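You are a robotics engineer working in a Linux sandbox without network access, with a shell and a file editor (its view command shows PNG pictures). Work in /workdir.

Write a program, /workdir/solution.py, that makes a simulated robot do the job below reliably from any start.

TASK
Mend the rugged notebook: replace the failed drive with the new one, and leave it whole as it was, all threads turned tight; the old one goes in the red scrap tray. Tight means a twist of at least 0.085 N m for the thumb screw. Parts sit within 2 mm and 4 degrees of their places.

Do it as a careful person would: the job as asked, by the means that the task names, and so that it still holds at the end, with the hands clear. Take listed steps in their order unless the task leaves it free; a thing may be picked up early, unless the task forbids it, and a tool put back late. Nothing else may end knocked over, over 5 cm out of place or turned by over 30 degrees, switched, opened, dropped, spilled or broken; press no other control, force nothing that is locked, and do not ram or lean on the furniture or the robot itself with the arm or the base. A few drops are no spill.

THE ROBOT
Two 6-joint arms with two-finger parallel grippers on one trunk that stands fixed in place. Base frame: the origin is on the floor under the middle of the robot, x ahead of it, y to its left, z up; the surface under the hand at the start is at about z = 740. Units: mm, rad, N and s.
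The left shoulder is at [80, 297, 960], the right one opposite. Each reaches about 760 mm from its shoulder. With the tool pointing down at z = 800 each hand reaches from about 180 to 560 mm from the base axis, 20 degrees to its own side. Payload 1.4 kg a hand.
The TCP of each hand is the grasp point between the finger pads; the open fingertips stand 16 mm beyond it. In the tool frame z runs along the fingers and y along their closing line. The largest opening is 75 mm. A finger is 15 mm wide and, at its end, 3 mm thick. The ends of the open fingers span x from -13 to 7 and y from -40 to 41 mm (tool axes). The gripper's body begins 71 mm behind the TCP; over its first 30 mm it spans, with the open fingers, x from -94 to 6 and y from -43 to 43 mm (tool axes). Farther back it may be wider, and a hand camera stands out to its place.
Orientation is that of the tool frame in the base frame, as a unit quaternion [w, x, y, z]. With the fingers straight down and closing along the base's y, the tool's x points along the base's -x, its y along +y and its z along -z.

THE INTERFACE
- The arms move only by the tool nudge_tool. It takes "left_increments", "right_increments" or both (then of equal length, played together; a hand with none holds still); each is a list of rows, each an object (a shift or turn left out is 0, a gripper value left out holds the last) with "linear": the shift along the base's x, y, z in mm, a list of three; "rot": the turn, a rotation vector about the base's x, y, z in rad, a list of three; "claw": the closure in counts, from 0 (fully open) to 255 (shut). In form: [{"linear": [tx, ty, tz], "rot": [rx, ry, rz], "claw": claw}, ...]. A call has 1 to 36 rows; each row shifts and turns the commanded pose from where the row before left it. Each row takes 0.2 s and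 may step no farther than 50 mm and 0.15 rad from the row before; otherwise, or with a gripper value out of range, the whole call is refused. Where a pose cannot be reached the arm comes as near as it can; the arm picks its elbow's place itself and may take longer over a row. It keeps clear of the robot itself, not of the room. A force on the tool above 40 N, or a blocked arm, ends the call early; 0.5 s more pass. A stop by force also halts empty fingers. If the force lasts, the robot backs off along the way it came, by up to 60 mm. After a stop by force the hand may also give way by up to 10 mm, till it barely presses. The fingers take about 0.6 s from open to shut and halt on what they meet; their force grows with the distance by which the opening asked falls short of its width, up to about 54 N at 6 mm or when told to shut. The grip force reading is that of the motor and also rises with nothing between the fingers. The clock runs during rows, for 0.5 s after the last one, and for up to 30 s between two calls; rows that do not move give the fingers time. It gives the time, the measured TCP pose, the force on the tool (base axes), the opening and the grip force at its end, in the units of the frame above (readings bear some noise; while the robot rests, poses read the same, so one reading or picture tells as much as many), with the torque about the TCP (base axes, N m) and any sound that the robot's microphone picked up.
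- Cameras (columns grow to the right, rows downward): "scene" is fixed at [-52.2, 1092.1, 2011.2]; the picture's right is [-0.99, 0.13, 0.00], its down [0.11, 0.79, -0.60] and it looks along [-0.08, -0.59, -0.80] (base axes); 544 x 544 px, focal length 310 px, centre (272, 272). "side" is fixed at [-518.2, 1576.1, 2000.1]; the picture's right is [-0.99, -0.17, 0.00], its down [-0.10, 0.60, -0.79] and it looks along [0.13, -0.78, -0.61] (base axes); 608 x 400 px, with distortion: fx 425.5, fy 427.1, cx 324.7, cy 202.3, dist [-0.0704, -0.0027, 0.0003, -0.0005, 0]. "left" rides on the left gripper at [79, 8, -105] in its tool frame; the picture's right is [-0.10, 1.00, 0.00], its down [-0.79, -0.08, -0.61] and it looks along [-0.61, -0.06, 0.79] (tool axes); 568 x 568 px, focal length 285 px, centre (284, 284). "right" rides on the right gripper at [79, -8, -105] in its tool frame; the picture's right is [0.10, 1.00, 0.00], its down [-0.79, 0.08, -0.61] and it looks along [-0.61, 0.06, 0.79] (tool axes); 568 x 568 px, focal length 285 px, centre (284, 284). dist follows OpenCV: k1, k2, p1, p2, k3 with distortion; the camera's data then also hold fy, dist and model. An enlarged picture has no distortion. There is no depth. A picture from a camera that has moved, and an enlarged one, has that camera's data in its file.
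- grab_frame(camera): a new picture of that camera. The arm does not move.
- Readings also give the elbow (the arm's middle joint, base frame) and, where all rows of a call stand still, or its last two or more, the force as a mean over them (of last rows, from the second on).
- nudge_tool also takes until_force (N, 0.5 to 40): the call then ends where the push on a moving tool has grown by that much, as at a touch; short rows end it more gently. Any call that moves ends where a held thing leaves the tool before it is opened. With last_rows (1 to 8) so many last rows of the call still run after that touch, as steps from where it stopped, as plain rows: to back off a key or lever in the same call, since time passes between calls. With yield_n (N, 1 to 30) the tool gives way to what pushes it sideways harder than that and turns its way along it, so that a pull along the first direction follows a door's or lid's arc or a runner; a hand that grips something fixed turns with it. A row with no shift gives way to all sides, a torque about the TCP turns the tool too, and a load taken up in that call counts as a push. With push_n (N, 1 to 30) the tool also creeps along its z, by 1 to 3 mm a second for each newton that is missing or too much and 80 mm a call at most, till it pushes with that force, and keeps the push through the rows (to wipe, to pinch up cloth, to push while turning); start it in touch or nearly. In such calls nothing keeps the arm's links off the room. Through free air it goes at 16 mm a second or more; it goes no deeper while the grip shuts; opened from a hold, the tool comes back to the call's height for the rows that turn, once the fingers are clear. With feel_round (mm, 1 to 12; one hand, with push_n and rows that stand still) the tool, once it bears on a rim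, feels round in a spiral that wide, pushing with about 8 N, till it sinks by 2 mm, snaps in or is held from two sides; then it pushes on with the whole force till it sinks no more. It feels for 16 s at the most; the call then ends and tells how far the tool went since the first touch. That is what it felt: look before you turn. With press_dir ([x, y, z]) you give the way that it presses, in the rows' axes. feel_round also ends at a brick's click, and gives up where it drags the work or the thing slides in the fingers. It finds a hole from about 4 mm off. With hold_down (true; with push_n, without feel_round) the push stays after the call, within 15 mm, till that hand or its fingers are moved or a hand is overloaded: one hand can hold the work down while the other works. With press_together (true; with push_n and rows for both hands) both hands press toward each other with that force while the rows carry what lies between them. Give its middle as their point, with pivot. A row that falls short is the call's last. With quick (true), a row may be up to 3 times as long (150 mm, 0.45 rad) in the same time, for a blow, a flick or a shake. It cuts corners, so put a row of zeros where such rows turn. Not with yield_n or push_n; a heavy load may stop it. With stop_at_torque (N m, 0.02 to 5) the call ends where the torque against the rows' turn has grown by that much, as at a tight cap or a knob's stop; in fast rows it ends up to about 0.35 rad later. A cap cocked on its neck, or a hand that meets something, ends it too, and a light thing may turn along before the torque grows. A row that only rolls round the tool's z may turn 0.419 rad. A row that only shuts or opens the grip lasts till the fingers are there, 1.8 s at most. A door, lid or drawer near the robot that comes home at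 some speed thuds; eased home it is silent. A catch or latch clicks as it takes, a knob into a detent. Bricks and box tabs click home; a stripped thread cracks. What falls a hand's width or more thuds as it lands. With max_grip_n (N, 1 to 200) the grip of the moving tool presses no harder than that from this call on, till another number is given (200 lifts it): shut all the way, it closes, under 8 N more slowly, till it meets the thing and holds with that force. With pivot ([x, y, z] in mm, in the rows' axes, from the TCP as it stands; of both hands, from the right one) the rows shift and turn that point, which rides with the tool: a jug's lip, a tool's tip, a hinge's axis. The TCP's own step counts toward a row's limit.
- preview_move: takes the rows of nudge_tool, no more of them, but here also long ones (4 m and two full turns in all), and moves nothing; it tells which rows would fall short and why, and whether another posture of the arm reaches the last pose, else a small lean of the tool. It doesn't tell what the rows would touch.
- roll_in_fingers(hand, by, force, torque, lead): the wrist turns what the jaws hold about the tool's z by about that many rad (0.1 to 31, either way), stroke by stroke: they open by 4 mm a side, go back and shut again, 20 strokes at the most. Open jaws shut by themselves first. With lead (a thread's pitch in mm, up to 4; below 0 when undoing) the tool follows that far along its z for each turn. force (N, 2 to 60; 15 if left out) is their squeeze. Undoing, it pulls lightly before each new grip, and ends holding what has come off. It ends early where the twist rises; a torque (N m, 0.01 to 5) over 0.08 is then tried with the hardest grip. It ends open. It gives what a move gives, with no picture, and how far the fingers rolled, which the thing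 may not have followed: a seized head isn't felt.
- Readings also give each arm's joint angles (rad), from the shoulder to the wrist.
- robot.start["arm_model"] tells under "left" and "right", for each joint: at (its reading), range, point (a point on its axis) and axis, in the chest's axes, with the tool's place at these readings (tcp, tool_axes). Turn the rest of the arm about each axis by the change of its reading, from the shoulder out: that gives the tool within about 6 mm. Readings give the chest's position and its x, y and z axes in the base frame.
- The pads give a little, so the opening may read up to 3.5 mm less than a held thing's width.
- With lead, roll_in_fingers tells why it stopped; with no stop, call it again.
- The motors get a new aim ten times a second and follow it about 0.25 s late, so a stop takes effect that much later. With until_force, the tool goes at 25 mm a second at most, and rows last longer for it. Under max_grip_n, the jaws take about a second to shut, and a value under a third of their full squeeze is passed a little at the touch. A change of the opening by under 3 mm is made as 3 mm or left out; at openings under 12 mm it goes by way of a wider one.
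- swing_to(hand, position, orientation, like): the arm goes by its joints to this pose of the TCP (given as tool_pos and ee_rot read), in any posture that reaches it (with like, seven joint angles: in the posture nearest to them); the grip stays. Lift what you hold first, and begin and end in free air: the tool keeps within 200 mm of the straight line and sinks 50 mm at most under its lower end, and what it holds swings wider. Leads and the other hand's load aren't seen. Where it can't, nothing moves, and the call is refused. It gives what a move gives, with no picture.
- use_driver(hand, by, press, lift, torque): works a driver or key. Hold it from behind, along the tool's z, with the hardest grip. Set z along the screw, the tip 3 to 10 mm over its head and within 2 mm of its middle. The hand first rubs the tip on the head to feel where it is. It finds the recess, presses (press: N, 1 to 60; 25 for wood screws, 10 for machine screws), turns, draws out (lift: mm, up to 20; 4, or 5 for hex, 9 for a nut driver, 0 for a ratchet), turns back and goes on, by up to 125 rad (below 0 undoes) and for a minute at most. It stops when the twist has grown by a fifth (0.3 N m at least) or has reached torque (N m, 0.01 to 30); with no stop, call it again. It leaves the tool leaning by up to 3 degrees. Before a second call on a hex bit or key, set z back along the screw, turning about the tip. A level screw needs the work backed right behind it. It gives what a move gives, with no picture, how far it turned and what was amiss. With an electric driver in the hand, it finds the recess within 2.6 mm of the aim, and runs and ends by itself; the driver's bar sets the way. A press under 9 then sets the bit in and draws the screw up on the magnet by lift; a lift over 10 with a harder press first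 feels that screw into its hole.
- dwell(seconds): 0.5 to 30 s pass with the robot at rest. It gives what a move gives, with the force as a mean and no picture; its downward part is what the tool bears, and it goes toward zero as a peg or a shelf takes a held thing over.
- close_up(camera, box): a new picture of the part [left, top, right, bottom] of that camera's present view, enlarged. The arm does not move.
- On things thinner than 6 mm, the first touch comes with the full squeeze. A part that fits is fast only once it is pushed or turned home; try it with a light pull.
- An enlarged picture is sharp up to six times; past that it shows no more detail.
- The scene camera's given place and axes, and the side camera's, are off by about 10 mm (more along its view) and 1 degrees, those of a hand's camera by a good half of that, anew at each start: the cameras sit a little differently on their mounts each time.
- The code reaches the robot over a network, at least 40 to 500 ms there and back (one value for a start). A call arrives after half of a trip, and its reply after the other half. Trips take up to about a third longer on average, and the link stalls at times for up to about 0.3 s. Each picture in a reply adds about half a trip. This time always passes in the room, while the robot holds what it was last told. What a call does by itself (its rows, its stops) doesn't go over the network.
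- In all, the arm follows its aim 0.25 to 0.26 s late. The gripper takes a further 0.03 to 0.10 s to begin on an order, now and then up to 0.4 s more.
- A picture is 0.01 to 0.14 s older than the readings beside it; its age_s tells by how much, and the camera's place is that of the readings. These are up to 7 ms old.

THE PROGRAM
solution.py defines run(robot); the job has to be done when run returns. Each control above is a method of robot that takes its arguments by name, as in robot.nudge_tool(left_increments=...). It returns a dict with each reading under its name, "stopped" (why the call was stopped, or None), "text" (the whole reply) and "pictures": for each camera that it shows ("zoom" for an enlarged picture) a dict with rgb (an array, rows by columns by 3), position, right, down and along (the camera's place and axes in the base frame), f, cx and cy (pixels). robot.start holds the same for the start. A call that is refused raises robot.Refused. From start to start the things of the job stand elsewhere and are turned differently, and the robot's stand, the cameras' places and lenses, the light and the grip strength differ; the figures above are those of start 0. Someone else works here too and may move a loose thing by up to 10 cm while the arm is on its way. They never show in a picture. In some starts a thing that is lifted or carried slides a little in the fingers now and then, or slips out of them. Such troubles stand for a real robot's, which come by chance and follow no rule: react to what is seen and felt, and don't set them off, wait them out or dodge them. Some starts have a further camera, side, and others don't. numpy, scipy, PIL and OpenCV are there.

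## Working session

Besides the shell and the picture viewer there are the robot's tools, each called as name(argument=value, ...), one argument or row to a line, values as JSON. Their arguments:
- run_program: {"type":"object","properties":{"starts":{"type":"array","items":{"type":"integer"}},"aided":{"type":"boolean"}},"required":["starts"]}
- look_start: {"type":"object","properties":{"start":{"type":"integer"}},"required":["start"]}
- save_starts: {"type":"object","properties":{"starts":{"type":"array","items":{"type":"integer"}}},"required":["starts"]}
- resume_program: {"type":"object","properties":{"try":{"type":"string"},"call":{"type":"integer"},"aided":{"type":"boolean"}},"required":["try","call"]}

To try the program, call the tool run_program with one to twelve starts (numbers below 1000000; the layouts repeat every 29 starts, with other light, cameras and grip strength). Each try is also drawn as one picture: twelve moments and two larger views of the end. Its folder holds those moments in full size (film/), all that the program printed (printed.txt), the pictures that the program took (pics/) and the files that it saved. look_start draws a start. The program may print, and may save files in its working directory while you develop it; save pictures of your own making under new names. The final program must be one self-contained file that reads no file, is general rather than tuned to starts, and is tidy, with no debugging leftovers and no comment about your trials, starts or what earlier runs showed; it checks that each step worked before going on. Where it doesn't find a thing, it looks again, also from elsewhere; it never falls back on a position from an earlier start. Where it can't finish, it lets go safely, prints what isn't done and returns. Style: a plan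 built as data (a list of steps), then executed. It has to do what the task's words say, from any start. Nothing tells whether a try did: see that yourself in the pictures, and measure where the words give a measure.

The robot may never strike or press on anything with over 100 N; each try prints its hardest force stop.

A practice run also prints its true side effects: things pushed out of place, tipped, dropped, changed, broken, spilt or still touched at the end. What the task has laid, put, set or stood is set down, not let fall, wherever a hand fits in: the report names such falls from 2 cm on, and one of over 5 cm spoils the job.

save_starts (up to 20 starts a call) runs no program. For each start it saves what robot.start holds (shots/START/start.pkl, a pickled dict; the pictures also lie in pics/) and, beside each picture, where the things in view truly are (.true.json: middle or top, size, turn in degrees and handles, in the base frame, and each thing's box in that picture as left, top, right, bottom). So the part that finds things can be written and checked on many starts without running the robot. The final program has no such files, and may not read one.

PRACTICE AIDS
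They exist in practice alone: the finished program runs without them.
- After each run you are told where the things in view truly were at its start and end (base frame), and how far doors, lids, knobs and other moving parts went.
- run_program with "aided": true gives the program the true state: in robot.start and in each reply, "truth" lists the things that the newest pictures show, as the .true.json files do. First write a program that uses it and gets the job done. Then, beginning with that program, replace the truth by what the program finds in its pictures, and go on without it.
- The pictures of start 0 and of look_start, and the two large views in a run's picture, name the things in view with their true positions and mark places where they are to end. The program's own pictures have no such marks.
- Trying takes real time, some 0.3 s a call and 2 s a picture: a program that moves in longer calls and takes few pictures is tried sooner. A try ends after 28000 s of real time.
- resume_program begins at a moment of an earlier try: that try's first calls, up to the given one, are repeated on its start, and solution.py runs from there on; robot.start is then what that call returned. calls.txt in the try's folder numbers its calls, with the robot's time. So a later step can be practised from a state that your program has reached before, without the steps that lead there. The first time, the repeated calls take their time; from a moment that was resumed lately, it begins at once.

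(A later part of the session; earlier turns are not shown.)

run_program(
  starts=[3013,3014,3015,3016,3017,3018,3019,3020,3021,3022,3023,3024],
)

```text
start 3013: the program ran to its end; ended at 2225 s after 902 calls; force stops 0; side effects: none; picture: runs/063_start3013/film.png
truly, at the start (base frame, mm): service cover middle [461.0, 165.0, 789.0], turned -90.0 degrees; drive middle [326.0, -104.0, 750.0], turned -100.0 degrees; clip-in battery middle [373.0, 165.0, 782.0], turned -90.0 degrees; thumb screw middle [511.0, 253.0, 786.0], turned -90.0 degrees; thumb screw middle [511.0, 77.0, 786.0], turned -90.0 degrees; red scrap tray top [546.0, -146.0, 744.0], turned -84.0 degrees; rugged notebook middle [435.0, 165.0, 771.0], turned -90.0 degrees; screw block middle [410.0, -100.0, 748.0], turned -90.0 degrees; cooler clip middle [329.0, -365.0, 762.0], turned -90.0 degrees; steel thumb nut middle [281.0, -365.0, 757.0], turned 90.0 degrees; red scrap tray middle [546.0, -146.0, 752.0], turned -84.0 degrees; cooler clip middle [329.0, -410.0, 762.0], turned -90.0 degrees; steel thumb nut middle [281.0, -411.0, 757.0], turned 90.0 degrees; notebook leaflet middle [684.0, 165.0, 873.0], turned -90.0 degrees; parts block middle [305.0, -435.0, 746.0], turned -90.0 degrees; mainboard middle [485.0, -445.0, 769.0], turned -90.0 degrees
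truly, at the end (base frame, mm): service cover middle [460.0, 166.0, 789.0], turned -90.0 degrees; drive middle [460.0, 106.0, 771.0], turned -90.0 degrees; clip-in battery middle [372.0, 166.0, 782.0], turned -90.0 degrees; thumb screw middle [510.0, 78.0, 786.0], turned -136.0 degrees; failed drive middle [547.0, -142.0, 754.0], turned 96.0 degrees; red scrap tray top [546.0, -146.0, 744.0], turned -84.0 degrees; cooler clip middle [329.0, -410.0, 762.0], turned -90.0 degrees; cooler clip middle [329.0, -365.0, 762.0], turned -90.0 degrees; steel thumb nut middle [281.0, -411.0, 757.0], turned 90.0 degrees; beeper middle [329.0, -455.0, 754.0], turned -90.0 degrees; steel thumb nut middle [281.0, -457.0, 757.0], turned 90.0 degrees; steel thumb nut middle [281.0, -365.0, 757.0], turned 90.0 degrees; parts block middle [305.0, -435.0, 746.0], turned -90.0 degrees; steel thumb nut middle [281.0, -503.0, 757.0], turned 90.0 degrees; mainboard middle [485.0, -445.0, 769.0], turned -90.0 degrees; processor pad middle [300.0, -585.0, 746.0], turned -90.0 degrees
The notebook is mended.

start 3014: the program ran to its end; ended at 2327 s after 864 calls; force stops 0; side effects: none; picture: runs/063_start3014/film.png
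truly, at the start (base frame, mm): service cover middle [461.0, 165.0, 789.0], turned -90.0 degrees; drive middle [297.0, -69.0, 750.0], turned 143.0 degrees; clip-in battery middle [373.0, 165.0, 782.0], turned -90.0 degrees; thumb screw middle [511.0, 253.0, 786.0], turned -90.0 degrees; thumb screw middle [511.0, 77.0, 786.0], turned -90.0 degrees; red scrap tray top [509.0, -157.0, 744.0], turned -84.0 degrees; screw block middle [410.0, -100.0, 748.0], turned -90.0 degrees; white precision screwdriver middle [280.0, 695.0, 747.0], turned -178.0 degrees; blue precision screwdriver middle [322.0, 695.0, 747.0], turned 4.0 degrees; red scrap tray middle [509.0, -157.0, 752.0], turned -84.0 degrees; red precision screwdriver middle [372.0, 695.0, 747.0], turned 4.0 degrees; rugged notebook middle [435.0, 165.0, 771.0], turned -90.0 degrees; yellow precision screwdriver middle [421.0, 695.0, 747.0], turned 2.0 degrees; steel thumb nut middle [281.0, -365.0, 757.0], turned 90.0 degrees; cooler clip middle [329.0, -365.0, 762.0], turned -90.0 degrees; green precision screwdriver middle [269.0, 831.0, 747.0], turned -5.0 degrees
truly, at the end (base frame, mm): service cover middle [461.0, 166.0, 789.0], turned -90.0 degrees; drive middle [461.0, 105.0, 771.0], turned -90.0 degrees; clip-in battery middle [373.0, 165.0, 782.0], turned -90.0 degrees; thumb screw middle [511.0, 77.0, 786.0], turned -155.0 degrees; failed drive middle [497.0, -175.0, 754.0], turned -84.0 degrees; red scrap tray top [509.0, -157.0, 744.0], turned -84.0 degrees; cooler clip middle [329.0, -410.0, 762.0], turned -90.0 degrees; cooler clip middle [329.0, -365.0, 762.0], turned -90.0 degrees; steel thumb nut middle [281.0, -411.0, 757.0], turned 90.0 degrees; beeper middle [329.0, -455.0, 754.0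], turned -90.0 degrees; steel thumb nut middle [281.0, -457.0, 757.0], turned 90.0 degrees; steel thumb nut middle [281.0, -365.0, 757.0], turned 90.0 degrees; parts block middle [305.0, -435.0, 746.0], turned -90.0 degrees; steel thumb nut middle [281.0, -503.0, 757.0], turned 90.0 degrees; mainboard middle [485.0, -445.0, 769.0], turned -90.0 degrees; board rest middle [485.0, -445.0, 747.0], turned -90.0 degrees
stopped in row 8 (left hand): the held thing left the tool; the commanded pose is now the measured one
The notebook is mended.

start 3015: the program ran to its end; ended at 2230 s after 958 calls; force stops 0; side effects: none; picture: runs/063_start3015/film.png
truly, at the start (base frame, mm): service cover middle [511.0, 115.0, 789.0], turned -90.0 degrees; drive middle [352.0, -206.0, 750.0], turned 27.0 degrees; clip-in battery middle [423.0, 115.0, 782.0], turned -90.0 degrees; thumb screw middle [561.0, 203.0, 786.0], turned -90.0 degrees; thumb screw middle [561.0, 27.0, 786.0], turned -90.0 degrees; red scrap tray top [561.0, -150.0, 744.0], turned -97.0 degrees; screw block middle [460.0, -150.0, 748.0], turned -90.0 degrees; white precision screwdriver middle [330.0, 645.0, 747.0], turned -178.0 degrees; blue precision screwdriver middle [372.0, 645.0, 747.0], turned 4.0 degrees; red precision screwdriver middle [422.0, 645.0, 747.0], turned 4.0 degrees; steel thumb nut middle [331.0, -415.0, 757.0], turned 90.0 degrees; cooler clip middle [379.0, -415.0, 762.0], turned -90.0 degrees; yellow precision screwdriver middle [471.0, 645.0, 747.0], turned 2.0 degrees; red scrap tray middle [561.0, -150.0, 752.0], turned -97.0 degrees; steel thumb nut middle [331.0, -461.0, 757.0], turned 90.0 degrees; cooler clip middle [379.0, -460.0, 762.0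], turned -90.0 degrees
truly, at the end (base frame, mm): service cover middle [511.0, 115.0, 789.0], turned -90.0 degrees; drive middle [511.0, 54.0, 771.0], turned -90.0 degrees; clip-in battery middle [423.0, 115.0, 783.0], turned -90.0 degrees; thumb screw middle [561.0, 26.0, 786.0], turned 126.0 degrees; failed drive middle [546.0, -163.0, 754.0], turned -97.0 degrees; red scrap tray top [561.0, -150.0, 744.0], turned -97.0 degrees; steel thumb nut middle [331.0, -415.0, 757.0], turned 90.0 degrees; cooler clip middle [379.0, -415.0, 762.0], turned -90.0 degrees; steel thumb nut middle [331.0, -461.0, 757.0], turned 90.0 degrees; cooler clip middle [379.0, -460.0, 762.0], turned -90.0 degrees; steel thumb nut middle [331.0, -507.0, 757.0], turned 90.0 degrees; parts block middle [355.0, -485.0, 746.0], turned -90.0 degrees; beeper middle [379.0, -505.0, 754.0], turned -90.0 degrees; steel thumb nut middle [331.0, -553.0, 757.0], turned 90.0 degrees; white precision screwdriver middle [330.0, 645.0, 747.0], turned -178.0 degrees; blue precision screwdriver middle [372.0, 645.0, 747.0], turned 4.0 degrees
The notebook is mended.

start 3016: the program ran to its end; ended at 2367 s after 1017 calls; force stops 0; side effects: none; picture: runs/063_start3016/film.png
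truly, at the start (base frame, mm): service cover middle [561.0, 215.0, 789.0], turned -90.0 degrees; drive middle [396.0, -91.0, 750.0], turned -44.0 degrees; clip-in battery middle [473.0, 215.0, 782.0], turned -90.0 degrees; thumb screw middle [611.0, 303.0, 786.0], turned -90.0 degrees; thumb screw middle [611.0, 127.0, 786.0], turned -90.0 degrees; red scrap tray top [639.0, -67.0, 744.0], turned -78.0 degrees; screw block middle [510.0, -50.0, 748.0], turned -90.0 degrees; steel thumb nut middle [381.0, -315.0, 757.0], turned 90.0 degrees; rugged notebook middle [535.0, 215.0, 771.0], turned -90.0 degrees; cooler clip middle [429.0, -315.0, 762.0], turned -90.0 degrees; steel thumb nut middle [381.0, -361.0, 757.0], turned 90.0 degrees; cooler clip middle [429.0, -360.0, 762.0], turned -90.0 degrees; parts block middle [405.0, -385.0, 746.0], turned -90.0 degrees; steel thumb nut middle [381.0, -407.0, 757.0], turned 90.0 degrees; beeper middle [429.0, -405.0, 754.0], turned -90.0 degrees; red scrap tray middle [639.0, -67.0, 752.0], turned -78.0 degrees
truly, at the end (base frame, mm): service cover middle [561.0, 214.0, 789.0], turned -90.0 degrees; drive middle [560.0, 155.0, 771.0], turned -90.0 degrees; clip-in battery middle [472.0, 215.0, 782.0], turned -90.0 degrees; thumb screw middle [610.0, 127.0, 786.0], turned 176.0 degrees; failed drive middle [631.0, -85.0, 754.0], turned -78.0 degrees; red scrap tray top [639.0, -67.0, 744.0], turned -78.0 degrees; steel thumb nut middle [381.0, -407.0, 757.0], turned 90.0 degrees; steel thumb nut middle [381.0, -453.0, 757.0], turned 90.0 degrees; steel thumb nut middle [381.0, -361.0, 757.0], turned 90.0 degrees; beeper middle [429.0, -405.0, 754.0], turned -90.0 degrees; cooler clip middle [429.0, -360.0, 762.0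], turned -90.0 degrees; parts block middle [405.0, -385.0, 746.0], turned -90.0 degrees; steel thumb nut middle [381.0, -315.0, 757.0], turned 90.0 degrees; cooler clip middle [429.0, -315.0, 762.0], turned -90.0 degrees; processor pad middle [400.0, -535.0, 746.0], turned -90.0 degrees; finned cooler middle [390.0, -650.0, 758.0], turned -86.0 degrees
the cover doesn't sit right
the cover doesn't sit right
the cover doesn't sit right
The notebook is mended.

start 3017: the program ran to its end; ended at 2013 s after 813 calls; force stops 0; side effects: none; picture: runs/063_start3017/film.png
truly, at the start (base frame, mm): service cover middle [461.0, 165.0, 789.0], turned -90.0 degrees; drive middle [290.0, -130.0, 750.0], turned -110.0 degrees; clip-in battery middle [373.0, 165.0, 782.0], turned -90.0 degrees; thumb screw middle [511.0, 253.0, 786.0], turned -90.0 degrees; thumb screw middle [511.0, 77.0, 786.0], turned -90.0 degrees; red scrap tray top [548.0, -148.0, 744.0], turned -107.0 degrees; rugged notebook middle [435.0, 165.0, 771.0], turned -90.0 degrees; screw block middle [410.0, -100.0, 748.0], turned -90.0 degrees; red scrap tray middle [548.0, -148.0, 752.0], turned -107.0 degrees; steel thumb nut middle [281.0, -365.0, 757.0], turned 90.0 degrees; cooler clip middle [329.0, -365.0, 762.0], turned -90.0 degrees; notebook leaflet middle [678.0, 206.0, 873.0], turned -90.0 degrees; cooler clip middle [329.0, -410.0, 762.0], turned -90.0 degrees; steel thumb nut middle [281.0, -411.0, 757.0], turned 90.0 degrees
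truly, at the end (base frame, mm): service cover middle [461.0, 166.0, 789.0], turned -90.0 degrees; drive middle [461.0, 106.0, 771.0], turned -90.0 degrees; clip-in battery middle [373.0, 165.0, 782.0], turned -90.0 degrees; thumb screw middle [511.0, 78.0, 786.0], turned -176.0 degrees; failed drive middle [529.0, -157.0, 754.0], turned -108.0 degrees; red scrap tray top [548.0, -148.0, 744.0], turned -107.0 degrees; cooler clip middle [329.0, -410.0, 762.0], turned -90.0 degrees; steel thumb nut middle [281.0, -411.0, 757.0], turned 90.0 degrees; steel thumb nut middle [281.0, -457.0, 757.0], turned 90.0 degrees; cooler clip middle [329.0, -365.0, 762.0], turned -90.0 degrees; beeper middle [329.0, -455.0, 754.0], turned -90.0 degrees; steel thumb nut middle [281.0, -365.0, 757.0], turned 90.0 degrees; parts block middle [305.0, -435.0, 746.0], turned -90.0 degrees; steel thumb nut middle [281.0, -503.0, 757.0], turned 90.0 degrees; processor pad middle [300.0, -585.0, 746.0], turned -90.0 degrees; mainboard middle [485.0, -445.0, 769.0], turned -90.0 degrees
I don't see the battery where it should be
The notebook is mended.

start 3018: the program ran to its end; ended at 2171 s after 869 calls; force stops 0; side effects: none; picture: runs/063_start3018/film.png
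truly, at the start (base frame, mm): service cover middle [511.0, 115.0, 789.0], turned -90.0 degrees; drive middle [334.0, -162.0, 750.0], turned -56.0 degrees; clip-in battery middle [423.0, 115.0, 782.0], turned -90.0 degrees; thumb screw middle [561.0, 203.0, 786.0], turned -90.0 degrees; thumb screw middle [561.0, 27.0, 786.0], turned -90.0 degrees; red scrap tray top [559.0, -190.0, 744.0], turned -90.0 degrees; screw block middle [460.0, -150.0, 748.0], turned -90.0 degrees; rugged notebook middle [485.0, 115.0, 771.0], turned -90.0 degrees; red scrap tray middle [559.0, -190.0, 752.0], turned -90.0 degrees; steel thumb nut middle [331.0, -415.0, 757.0], turned 90.0 degrees; cooler clip middle [379.0, -415.0, 762.0], turned -90.0 degrees; steel thumb nut middle [331.0, -461.0, 757.0], turned 90.0 degrees; cooler clip middle [379.0, -460.0, 762.0], turned -90.0 degrees; parts block middle [355.0, -485.0, 746.0], turned -90.0 degrees
truly, at the end (base frame, mm): service cover middle [511.0, 115.0, 789.0], turned -90.0 degrees; drive middle [511.0, 55.0, 771.0], turned -90.0 degrees; clip-in battery middle [423.0, 115.0, 782.0], turned -90.0 degrees; thumb screw middle [561.0, 27.0, 786.0], turned 179.0 degrees; failed drive middle [560.0, -191.0, 754.0], turned -90.0 degrees; red scrap tray top [559.0, -190.0, 744.0], turned -90.0 degrees; steel thumb nut middle [331.0, -415.0, 757.0], turned 90.0 degrees; cooler clip middle [379.0, -415.0, 762.0], turned -90.0 degrees; steel thumb nut middle [331.0, -461.0, 757.0], turned 90.0 degrees; cooler clip middle [379.0, -460.0, 762.0], turned -90.0 degrees; steel thumb nut middle [331.0, -507.0, 757.0], turned 90.0 degrees; parts block middle [355.0, -485.0, 746.0], turned -90.0 degrees; beeper middle [379.0, -505.0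, 754.0], turned -90.0 degrees; steel thumb nut middle [331.0, -553.0, 757.0], turned 90.0 degrees; white precision screwdriver middle [330.0, 645.0, 747.0], turned -178.0 degrees; processor pad middle [350.0, -635.0, 746.0], turned -90.0 degrees
The notebook is mended.

start 3019: the program ran to its end; ended at 2422 s after 933 calls; force stops 0; side effects: none; picture: runs/063_start3019/film.png
truly, at the start (base frame, mm): service cover middle [511.0, 165.0, 789.0], turned -90.0 degrees; drive middle [346.0, -85.0, 750.0], turned -114.0 degrees; clip-in battery middle [423.0, 165.0, 782.0], turned -90.0 degrees; thumb screw middle [561.0, 253.0, 786.0], turned -90.0 degrees; red scrap tray top [561.0, -163.0, 744.0], turned -86.0 degrees; screw block middle [460.0, -100.0, 748.0], turned -90.0 degrees; white precision screwdriver middle [330.0, 695.0, 747.0], turned -178.0 degrees; blue precision screwdriver middle [372.0, 695.0, 747.0], turned 4.0 degrees; red precision screwdriver middle [422.0, 695.0, 747.0], turned 4.0 degrees; steel thumb nut middle [331.0, -365.0, 757.0], turned 90.0 degrees; cooler clip middle [379.0, -365.0, 762.0], turned -90.0 degrees; yellow precision screwdriver middle [471.0, 695.0, 747.0], turned 2.0 degrees; red scrap tray middle [561.0, -163.0, 752.0], turned -86.0 degrees; rugged notebook middle [485.0, 165.0, 771.0], turned -90.0 degrees; steel thumb nut middle [331.0, -411.0, 757.0], turned 90.0 degrees; cooler clip middle [379.0, -410.0, 762.0], turned -90.0 degrees
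truly, at the end (base frame, mm): service cover middle [511.0, 166.0, 789.0], turned -90.0 degrees; drive middle [511.0, 105.0, 771.0], turned -90.0 degrees; clip-in battery middle [423.0, 165.0, 782.0], turned -90.0 degrees; thumb screw middle [561.0, 77.0, 786.0], turned 163.0 degrees; failed drive middle [564.0, -163.0, 754.0], turned 94.0 degrees; red scrap tray top [561.0, -163.0, 744.0], turned -86.0 degrees; steel thumb nut middle [331.0, -411.0, 757.0], turned 90.0 degrees; cooler clip middle [379.0, -410.0, 762.0], turned -90.0 degrees; steel thumb nut middle [331.0, -457.0, 757.0], turned 90.0 degrees; steel thumb nut middle [331.0, -365.0, 757.0], turned 90.0 degrees; cooler clip middle [379.0, -365.0, 762.0], turned -90.0 degrees; beeper middle [379.0, -455.0, 754.0], turned -90.0 degrees; parts block middle [355.0, -435.0, 746.0], turned -90.0 degrees; steel thumb nut middle [331.0, -503.0, 757.0], turned 90.0 degrees; processor pad middle [350.0, -585.0, 746.0], turned -90.0 degrees; mainboard middle [535.0, -445.0, 769.0], turned -90.0 degrees
stopped in row 22 (left hand): the held thing left the tool; the commanded pose is now the measured one
The notebook is mended.

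start 3020: the program ran to its end; ended at 2298 s after 995 calls; force stops 0; side effects: none; picture: runs/063_start3020/film.png
truly, at the start (base frame, mm): service cover middle [561.0, 215.0, 789.0], turned -90.0 degrees; drive middle [376.0, -40.0, 750.0], turned 77.0 degrees; clip-in battery middle [473.0, 215.0, 782.0], turned -90.0 degrees; thumb screw middle [611.0, 303.0, 786.0], turned -90.0 degrees; thumb screw middle [611.0, 127.0, 786.0], turned -90.0 degrees; red scrap tray top [732.0, -58.0, 744.0], turned -87.0 degrees; rugged notebook middle [535.0, 215.0, 771.0], turned -90.0 degrees; screw block middle [510.0, -50.0, 748.0], turned -90.0 degrees; steel thumb nut middle [381.0, -315.0, 757.0], turned 90.0 degrees; cooler clip middle [429.0, -315.0, 762.0], turned -90.0 degrees; steel thumb nut middle [381.0, -361.0, 757.0], turned 90.0 degrees; cooler clip middle [429.0, -360.0, 762.0], turned -90.0 degrees; parts block middle [405.0, -385.0, 746.0], turned -90.0 degrees; steel thumb nut middle [381.0, -407.0, 757.0], turned 90.0 degrees; beeper middle [429.0, -405.0, 754.0], turned -90.0 degrees
truly, at the end (base frame, mm): service cover middle [560.0, 215.0, 789.0], turned -90.0 degrees; drive middle [560.0, 155.0, 771.0], turned -90.0 degrees; clip-in battery middle [472.0, 215.0, 783.0], turned -90.0 degrees; thumb screw middle [610.0, 127.0, 786.0], turned 62.0 degrees; failed drive middle [716.0, -75.0, 754.0], turned -86.0 degrees; red scrap tray top [732.0, -58.0, 744.0], turned -86.0 degrees; steel thumb nut middle [381.0, -407.0, 757.0], turned 90.0 degrees; steel thumb nut middle [381.0, -453.0, 757.0], turned 90.0 degrees; steel thumb nut middle [381.0, -361.0, 757.0], turned 90.0 degrees; beeper middle [429.0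, -405.0, 754.0], turned -90.0 degrees; parts block middle [405.0, -385.0, 746.0], turned -90.0 degrees; cooler clip middle [429.0, -360.0, 762.0], turned -90.0 degrees; steel thumb nut middle [381.0, -315.0, 757.0], turned 90.0 degrees; cooler clip middle [429.0, -315.0, 762.0], turned -90.0 degrees; processor pad middle [400.0, -535.0, 746.0], turned -90.0 degrees; finned cooler middle [390.0, -650.0, 758.0], turned -86.0 degrees
I don't see the new drive where it should be
stopped in row 8 (left hand): the held thing left the tool; the commanded pose is now the measured one
The notebook is mended.

start 3021: the program ran to its end; ended at 2048 s after 806 calls; force stops 0; side effects: none; picture: runs/063_start3021/film.png
truly, at the start (base frame, mm): service cover middle [461.0, 165.0, 789.0], turned -90.0 degrees; drive middle [295.0, -132.0, 750.0], turned 125.0 degrees; clip-in battery middle [373.0, 165.0, 782.0], turned -90.0 degrees; thumb screw middle [511.0, 253.0, 786.0], turned -90.0 degrees; red scrap tray top [585.0, -131.0, 744.0], turned -91.0 degrees; rugged notebook middle [435.0, 165.0, 771.0], turned -90.0 degrees; screw block middle [410.0, -100.0, 748.0], turned -90.0 degrees; notebook leaflet middle [679.0, 224.0, 873.0], turned -91.0 degrees; steel thumb nut middle [281.0, -365.0, 757.0], turned 90.0 degrees; cooler clip middle [329.0, -365.0, 762.0], turned -90.0 degrees; red scrap tray middle [585.0, -131.0, 752.0], turned -91.0 degrees; parts block middle [305.0, -435.0, 746.0], turned -90.0 degrees
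truly, at the end (base frame, mm): service cover middle [462.0, 165.0, 789.0], turned -90.0 degrees; drive middle [461.0, 105.0, 771.0], turned -90.0 degrees; clip-in battery middle [373.0, 165.0, 782.0], turned -90.0 degrees; thumb screw middle [511.0, 77.0, 786.0], turned -162.0 degrees; failed drive middle [575.0, -146.0, 754.0], turned -90.0 degrees; red scrap tray top [585.0, -131.0, 744.0], turned -91.0 degrees; cooler clip middle [329.0, -410.0, 762.0], turned -90.0 degrees; cooler clip middle [329.0, -365.0, 762.0], turned -90.0 degrees; beeper middle [329.0, -455.0, 754.0], turned -90.0 degrees; steel thumb nut middle [281.0, -411.0, 757.0], turned 90.0 degrees; steel thumb nut middle [281.0, -457.0, 757.0], turned 90.0 degrees; steel thumb nut middle [281.0, -365.0, 757.0], turned 90.0 degrees; parts block middle [305.0, -435.0, 746.0], turned -90.0 degrees; steel thumb nut middle [281.0, -503.0, 757.0], turned 90.0 degrees; mainboard middle [485.0, -445.0, 769.0], turned -90.0 degrees; processor pad middle [300.0, -585.0, 746.0], turned -90.0 degrees
The notebook is mended.

start 3022: the program ran to its end; ended at 2317 s after 821 calls; force stops 0; side effects: none; picture: runs/063_start3022/film.png
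truly, at the start (base frame, mm): service cover middle [461.0, 165.0, 789.0], turned -90.0 degrees; drive middle [299.0, -145.0, 750.0], turned 43.0 degrees; clip-in battery middle [373.0, 165.0, 782.0], turned -90.0 degrees; thumb screw middle [511.0, 253.0, 786.0], turned -90.0 degrees; thumb screw middle [511.0, 77.0, 786.0], turned -90.0 degrees; red scrap tray top [515.0, -141.0, 744.0], turned -90.0 degrees; screw block middle [410.0, -100.0, 748.0], turned -90.0 degrees; red scrap tray middle [515.0, -141.0, 752.0], turned -90.0 degrees; white precision screwdriver middle [280.0, 695.0, 747.0], turned -178.0 degrees; blue precision screwdriver middle [322.0, 695.0, 747.0], turned 4.0 degrees; cooler clip middle [329.0, -365.0, 762.0], turned -90.0 degrees; red precision screwdriver middle [372.0, 695.0, 747.0], turned 4.0 degrees; steel thumb nut middle [281.0, -365.0, 757.0], turned 90.0 degrees; rugged notebook middle [435.0, 165.0, 771.0], turned -90.0 degrees; yellow precision screwdriver middle [421.0, 695.0, 747.0], turned 2.0 degrees; cooler clip middle [329.0, -410.0, 762.0], turned -90.0 degrees
truly, at the end (base frame, mm): service cover middle [460.0, 165.0, 789.0], turned -90.0 degrees; drive middle [460.0, 105.0, 771.0], turned -90.0 degrees; clip-in battery middle [373.0, 165.0, 782.0], turned -90.0 degrees; thumb screw middle [510.0, 77.0, 786.0], turned 170.0 degrees; failed drive middle [498.0, -156.0, 754.0], turned -90.0 degrees; red scrap tray top [515.0, -141.0, 744.0], turned -90.0 degrees; cooler clip middle [329.0, -410.0, 762.0], turned -90.0 degrees; cooler clip middle [329.0, -365.0, 762.0], turned -90.0 degrees; beeper middle [329.0, -455.0, 754.0], turned -90.0 degrees; steel thumb nut middle [281.0, -411.0, 757.0], turned 90.0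 degrees; steel thumb nut middle [281.0, -365.0, 757.0], turned 90.0 degrees; steel thumb nut middle [281.0, -457.0, 757.0], turned 90.0 degrees; parts block middle [305.0, -435.0, 746.0], turned -90.0 degrees; steel thumb nut middle [281.0, -503.0, 757.0], turned 90.0 degrees; mainboard middle [485.0, -445.0, 769.0], turned -90.0 degrees; board rest middle [485.0, -445.0, 747.0], turned -90.0 degrees
The notebook is mended.

start 3023: the program ran to its end; ended at 2258 s after 787 calls; force stops 0; side effects: none; picture: runs/063_start3023/film.png
truly, at the start (base frame, mm): service cover middle [461.0, 165.0, 789.0], turned -90.0 degrees; drive middle [293.0, -140.0, 750.0], turned -137.0 degrees; clip-in battery middle [373.0, 165.0, 782.0], turned -90.0 degrees; thumb screw middle [511.0, 253.0, 786.0], turned -90.0 degrees; red scrap tray top [523.0, -142.0, 744.0], turned -91.0 degrees; rugged notebook middle [435.0, 165.0, 771.0], turned -90.0 degrees; screw block middle [410.0, -100.0, 748.0], turned -90.0 degrees; red scrap tray middle [523.0, -142.0, 752.0], turned -91.0 degrees; steel thumb nut middle [281.0, -365.0, 757.0], turned 90.0 degrees; cooler clip middle [329.0, -365.0, 762.0], turned -90.0 degrees; steel thumb nut middle [281.0, -411.0, 757.0], turned 90.0 degrees; cooler clip middle [329.0, -410.0, 762.0], turned -90.0 degrees; notebook leaflet middle [689.0, 113.0, 873.0], turned -91.0 degrees; parts block middle [305.0, -435.0, 746.0], turned -90.0 degrees; steel thumb nut middle [281.0, -457.0, 757.0], turned 90.0 degrees; beeper middle [329.0, -455.0, 754.0], turned -90.0 degrees
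truly, at the end (base frame, mm): service cover middle [461.0, 165.0, 789.0], turned -90.0 degrees; drive middle [460.0, 105.0, 771.0], turned -90.0 degrees; clip-in battery middle [372.0, 165.0, 782.0], turned -90.0 degrees; thumb screw middle [510.0, 77.0, 786.0], turned 161.0 degrees; failed drive middle [506.0, -156.0, 754.0], turned -90.0 degrees; red scrap tray top [523.0, -142.0, 744.0], turned -91.0 degrees; cooler clip middle [329.0, -410.0, 762.0], turned -90.0 degrees; cooler clip middle [329.0, -365.0, 762.0], turned -90.0 degrees; steel thumb nut middle [281.0, -411.0, 757.0], turned 90.0 degrees; beeper middle [329.0, -455.0, 754.0], turned -90.0 degrees; steel thumb nut middle [281.0, -457.0, 757.0], turned 90.0 degrees; steel thumb nut middle [281.0, -365.0, 757.0], turned 90.0 degrees; parts block middle [305.0, -435.0, 746.0], turned -90.0 degrees; steel thumb nut middle [281.0, -503.0, 757.0], turned 90.0 degrees; mainboard middle [485.0, -445.0, 769.0], turned -90.0 degrees; processor pad middle [300.0, -585.0, 746.0], turned -90.0 degrees
The notebook is mended.

start 3024: the program ran to its end; ended at 1939 s after 802 calls; force stops 0; side effects: none; picture: runs/063_start3024/film.png
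truly, at the start (base frame, mm): service cover middle [461.0, 165.0, 789.0], turned -90.0 degrees; drive middle [288.0, -136.0, 750.0], turned -50.0 degrees; clip-in battery middle [373.0, 165.0, 782.0], turned -90.0 degrees; thumb screw middle [511.0, 253.0, 786.0], turned -90.0 degrees; red scrap tray top [505.0, -156.0, 744.0], turned -87.0 degrees; rugged notebook middle [435.0, 165.0, 771.0], turned -90.0 degrees; screw block middle [410.0, -100.0, 748.0], turned -90.0 degrees; red scrap tray middle [505.0, -156.0, 752.0], turned -87.0 degrees; notebook leaflet middle [675.0, 199.0, 873.0], turned -91.0 degrees; cooler clip middle [329.0, -365.0, 762.0], turned -90.0 degrees; parts block middle [305.0, -435.0, 746.0], turned -90.0 degrees
truly, at the end (base frame, mm): service cover middle [461.0, 166.0, 789.0], turned -90.0 degrees; drive middle [460.0, 105.0, 771.0], turned -90.0 degrees; clip-in battery middle [372.0, 165.0, 782.0], turned -90.0 degrees; thumb screw middle [511.0, 78.0, 786.0], turned 168.0 degrees; failed drive middle [492.0, -173.0, 754.0], turned -87.0 degrees; red scrap tray top [505.0, -156.0, 744.0], turned -87.0 degrees; cooler clip middle [329.0, -410.0, 762.0], turned -90.0 degrees; cooler clip middle [329.0, -365.0, 762.0], turned -90.0 degrees; steel thumb nut middle [281.0, -411.0, 757.0], turned 90.0 degrees; beeper middle [329.0, -455.0, 754.0], turned -90.0 degrees; steel thumb nut middle [281.0, -457.0, 757.0], turned 90.0 degrees; steel thumb nut middle [281.0, -365.0, 757.0], turned 90.0 degrees; parts block middle [305.0, -435.0, 746.0], turned -90.0 degrees; steel thumb nut middle [281.0, -503.0, 757.0], turned 90.0 degrees; mainboard middle [485.0, -445.0, 769.0], turned -90.0 degrees; processor pad middle [300.0, -585.0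, 746.0], turned -90.0 degrees
I don't see the cover where it should be
The notebook is mended.
```

```bash
cd /workdir && cmp solution.py runs/062_start3001/solution.py && cmp solution.py runs/063_start3013/solution.py && echo same; ls runs/063_start3013; ls runs/063_start3013/film; ls runs/063_start3013/pics | tail -12; for s in 062_start3002 062_start3012 063_start3014 063_start3019 063_start3020; do echo == $s; grep -n -i "left the tool" runs/$s/*.txt | cut -c1-300; done; head -5 runs/063_start3014/calls.txt | cut -c1-300
```

```text
same
calls.txt
film
film.png
pics
printed.txt
solution.py
00_0s.png
01_59s.png
02_109s.png
03_185s.png
04_302s.png
05_473s.png
06_773s.png
07_959s.png
08_1189s.png
09_1463s.png
10_1806s.png
11_2225s.png
951_left.json
951_left.png
954_left.json
954_left.png
957_left.json
957_left.png
959_left.json
959_left.png
966_left.json
966_left.png
969_right.json
969_right.png
== 062_start3002
runs/062_start3002/printed.txt:1:stopped in row 11 (left hand): the held thing left the tool; the commanded pose is now the measured one
runs/062_start3002/printed.txt:2:stopped in row 7 (left hand): the held thing left the tool; the commanded pose is now the measured one
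runs/062_start3002/printed.txt:3:stopped in row 14 (left hand): the held thing left the tool; the commanded pose is now the measured one
== 062_start3012
runs/062_start3012/printed.txt:1:stopped in row 11 (right hand): the held thing left the tool; the commanded pose is now the measured one
== 063_start3014
runs/063_start3014/printed.txt:1:stopped in row 8 (left hand): the held thing left the tool; the commanded pose is now the measured one
== 063_start3019
runs/063_start3019/printed.txt:1:stopped in row 22 (left hand): the held thing left the tool; the commanded pose is now the measured one
== 063_start3020
runs/063_start3020/printed.txt:2:stopped in row 8 (left hand): the held thing left the tool; the commanded pose is now the measured one
1 4.0 s nudge_tool
2 6.4 s nudge_tool
3 6.8 s close_up
4 9.1 s nudge_tool
5 9.5 s close_up
```

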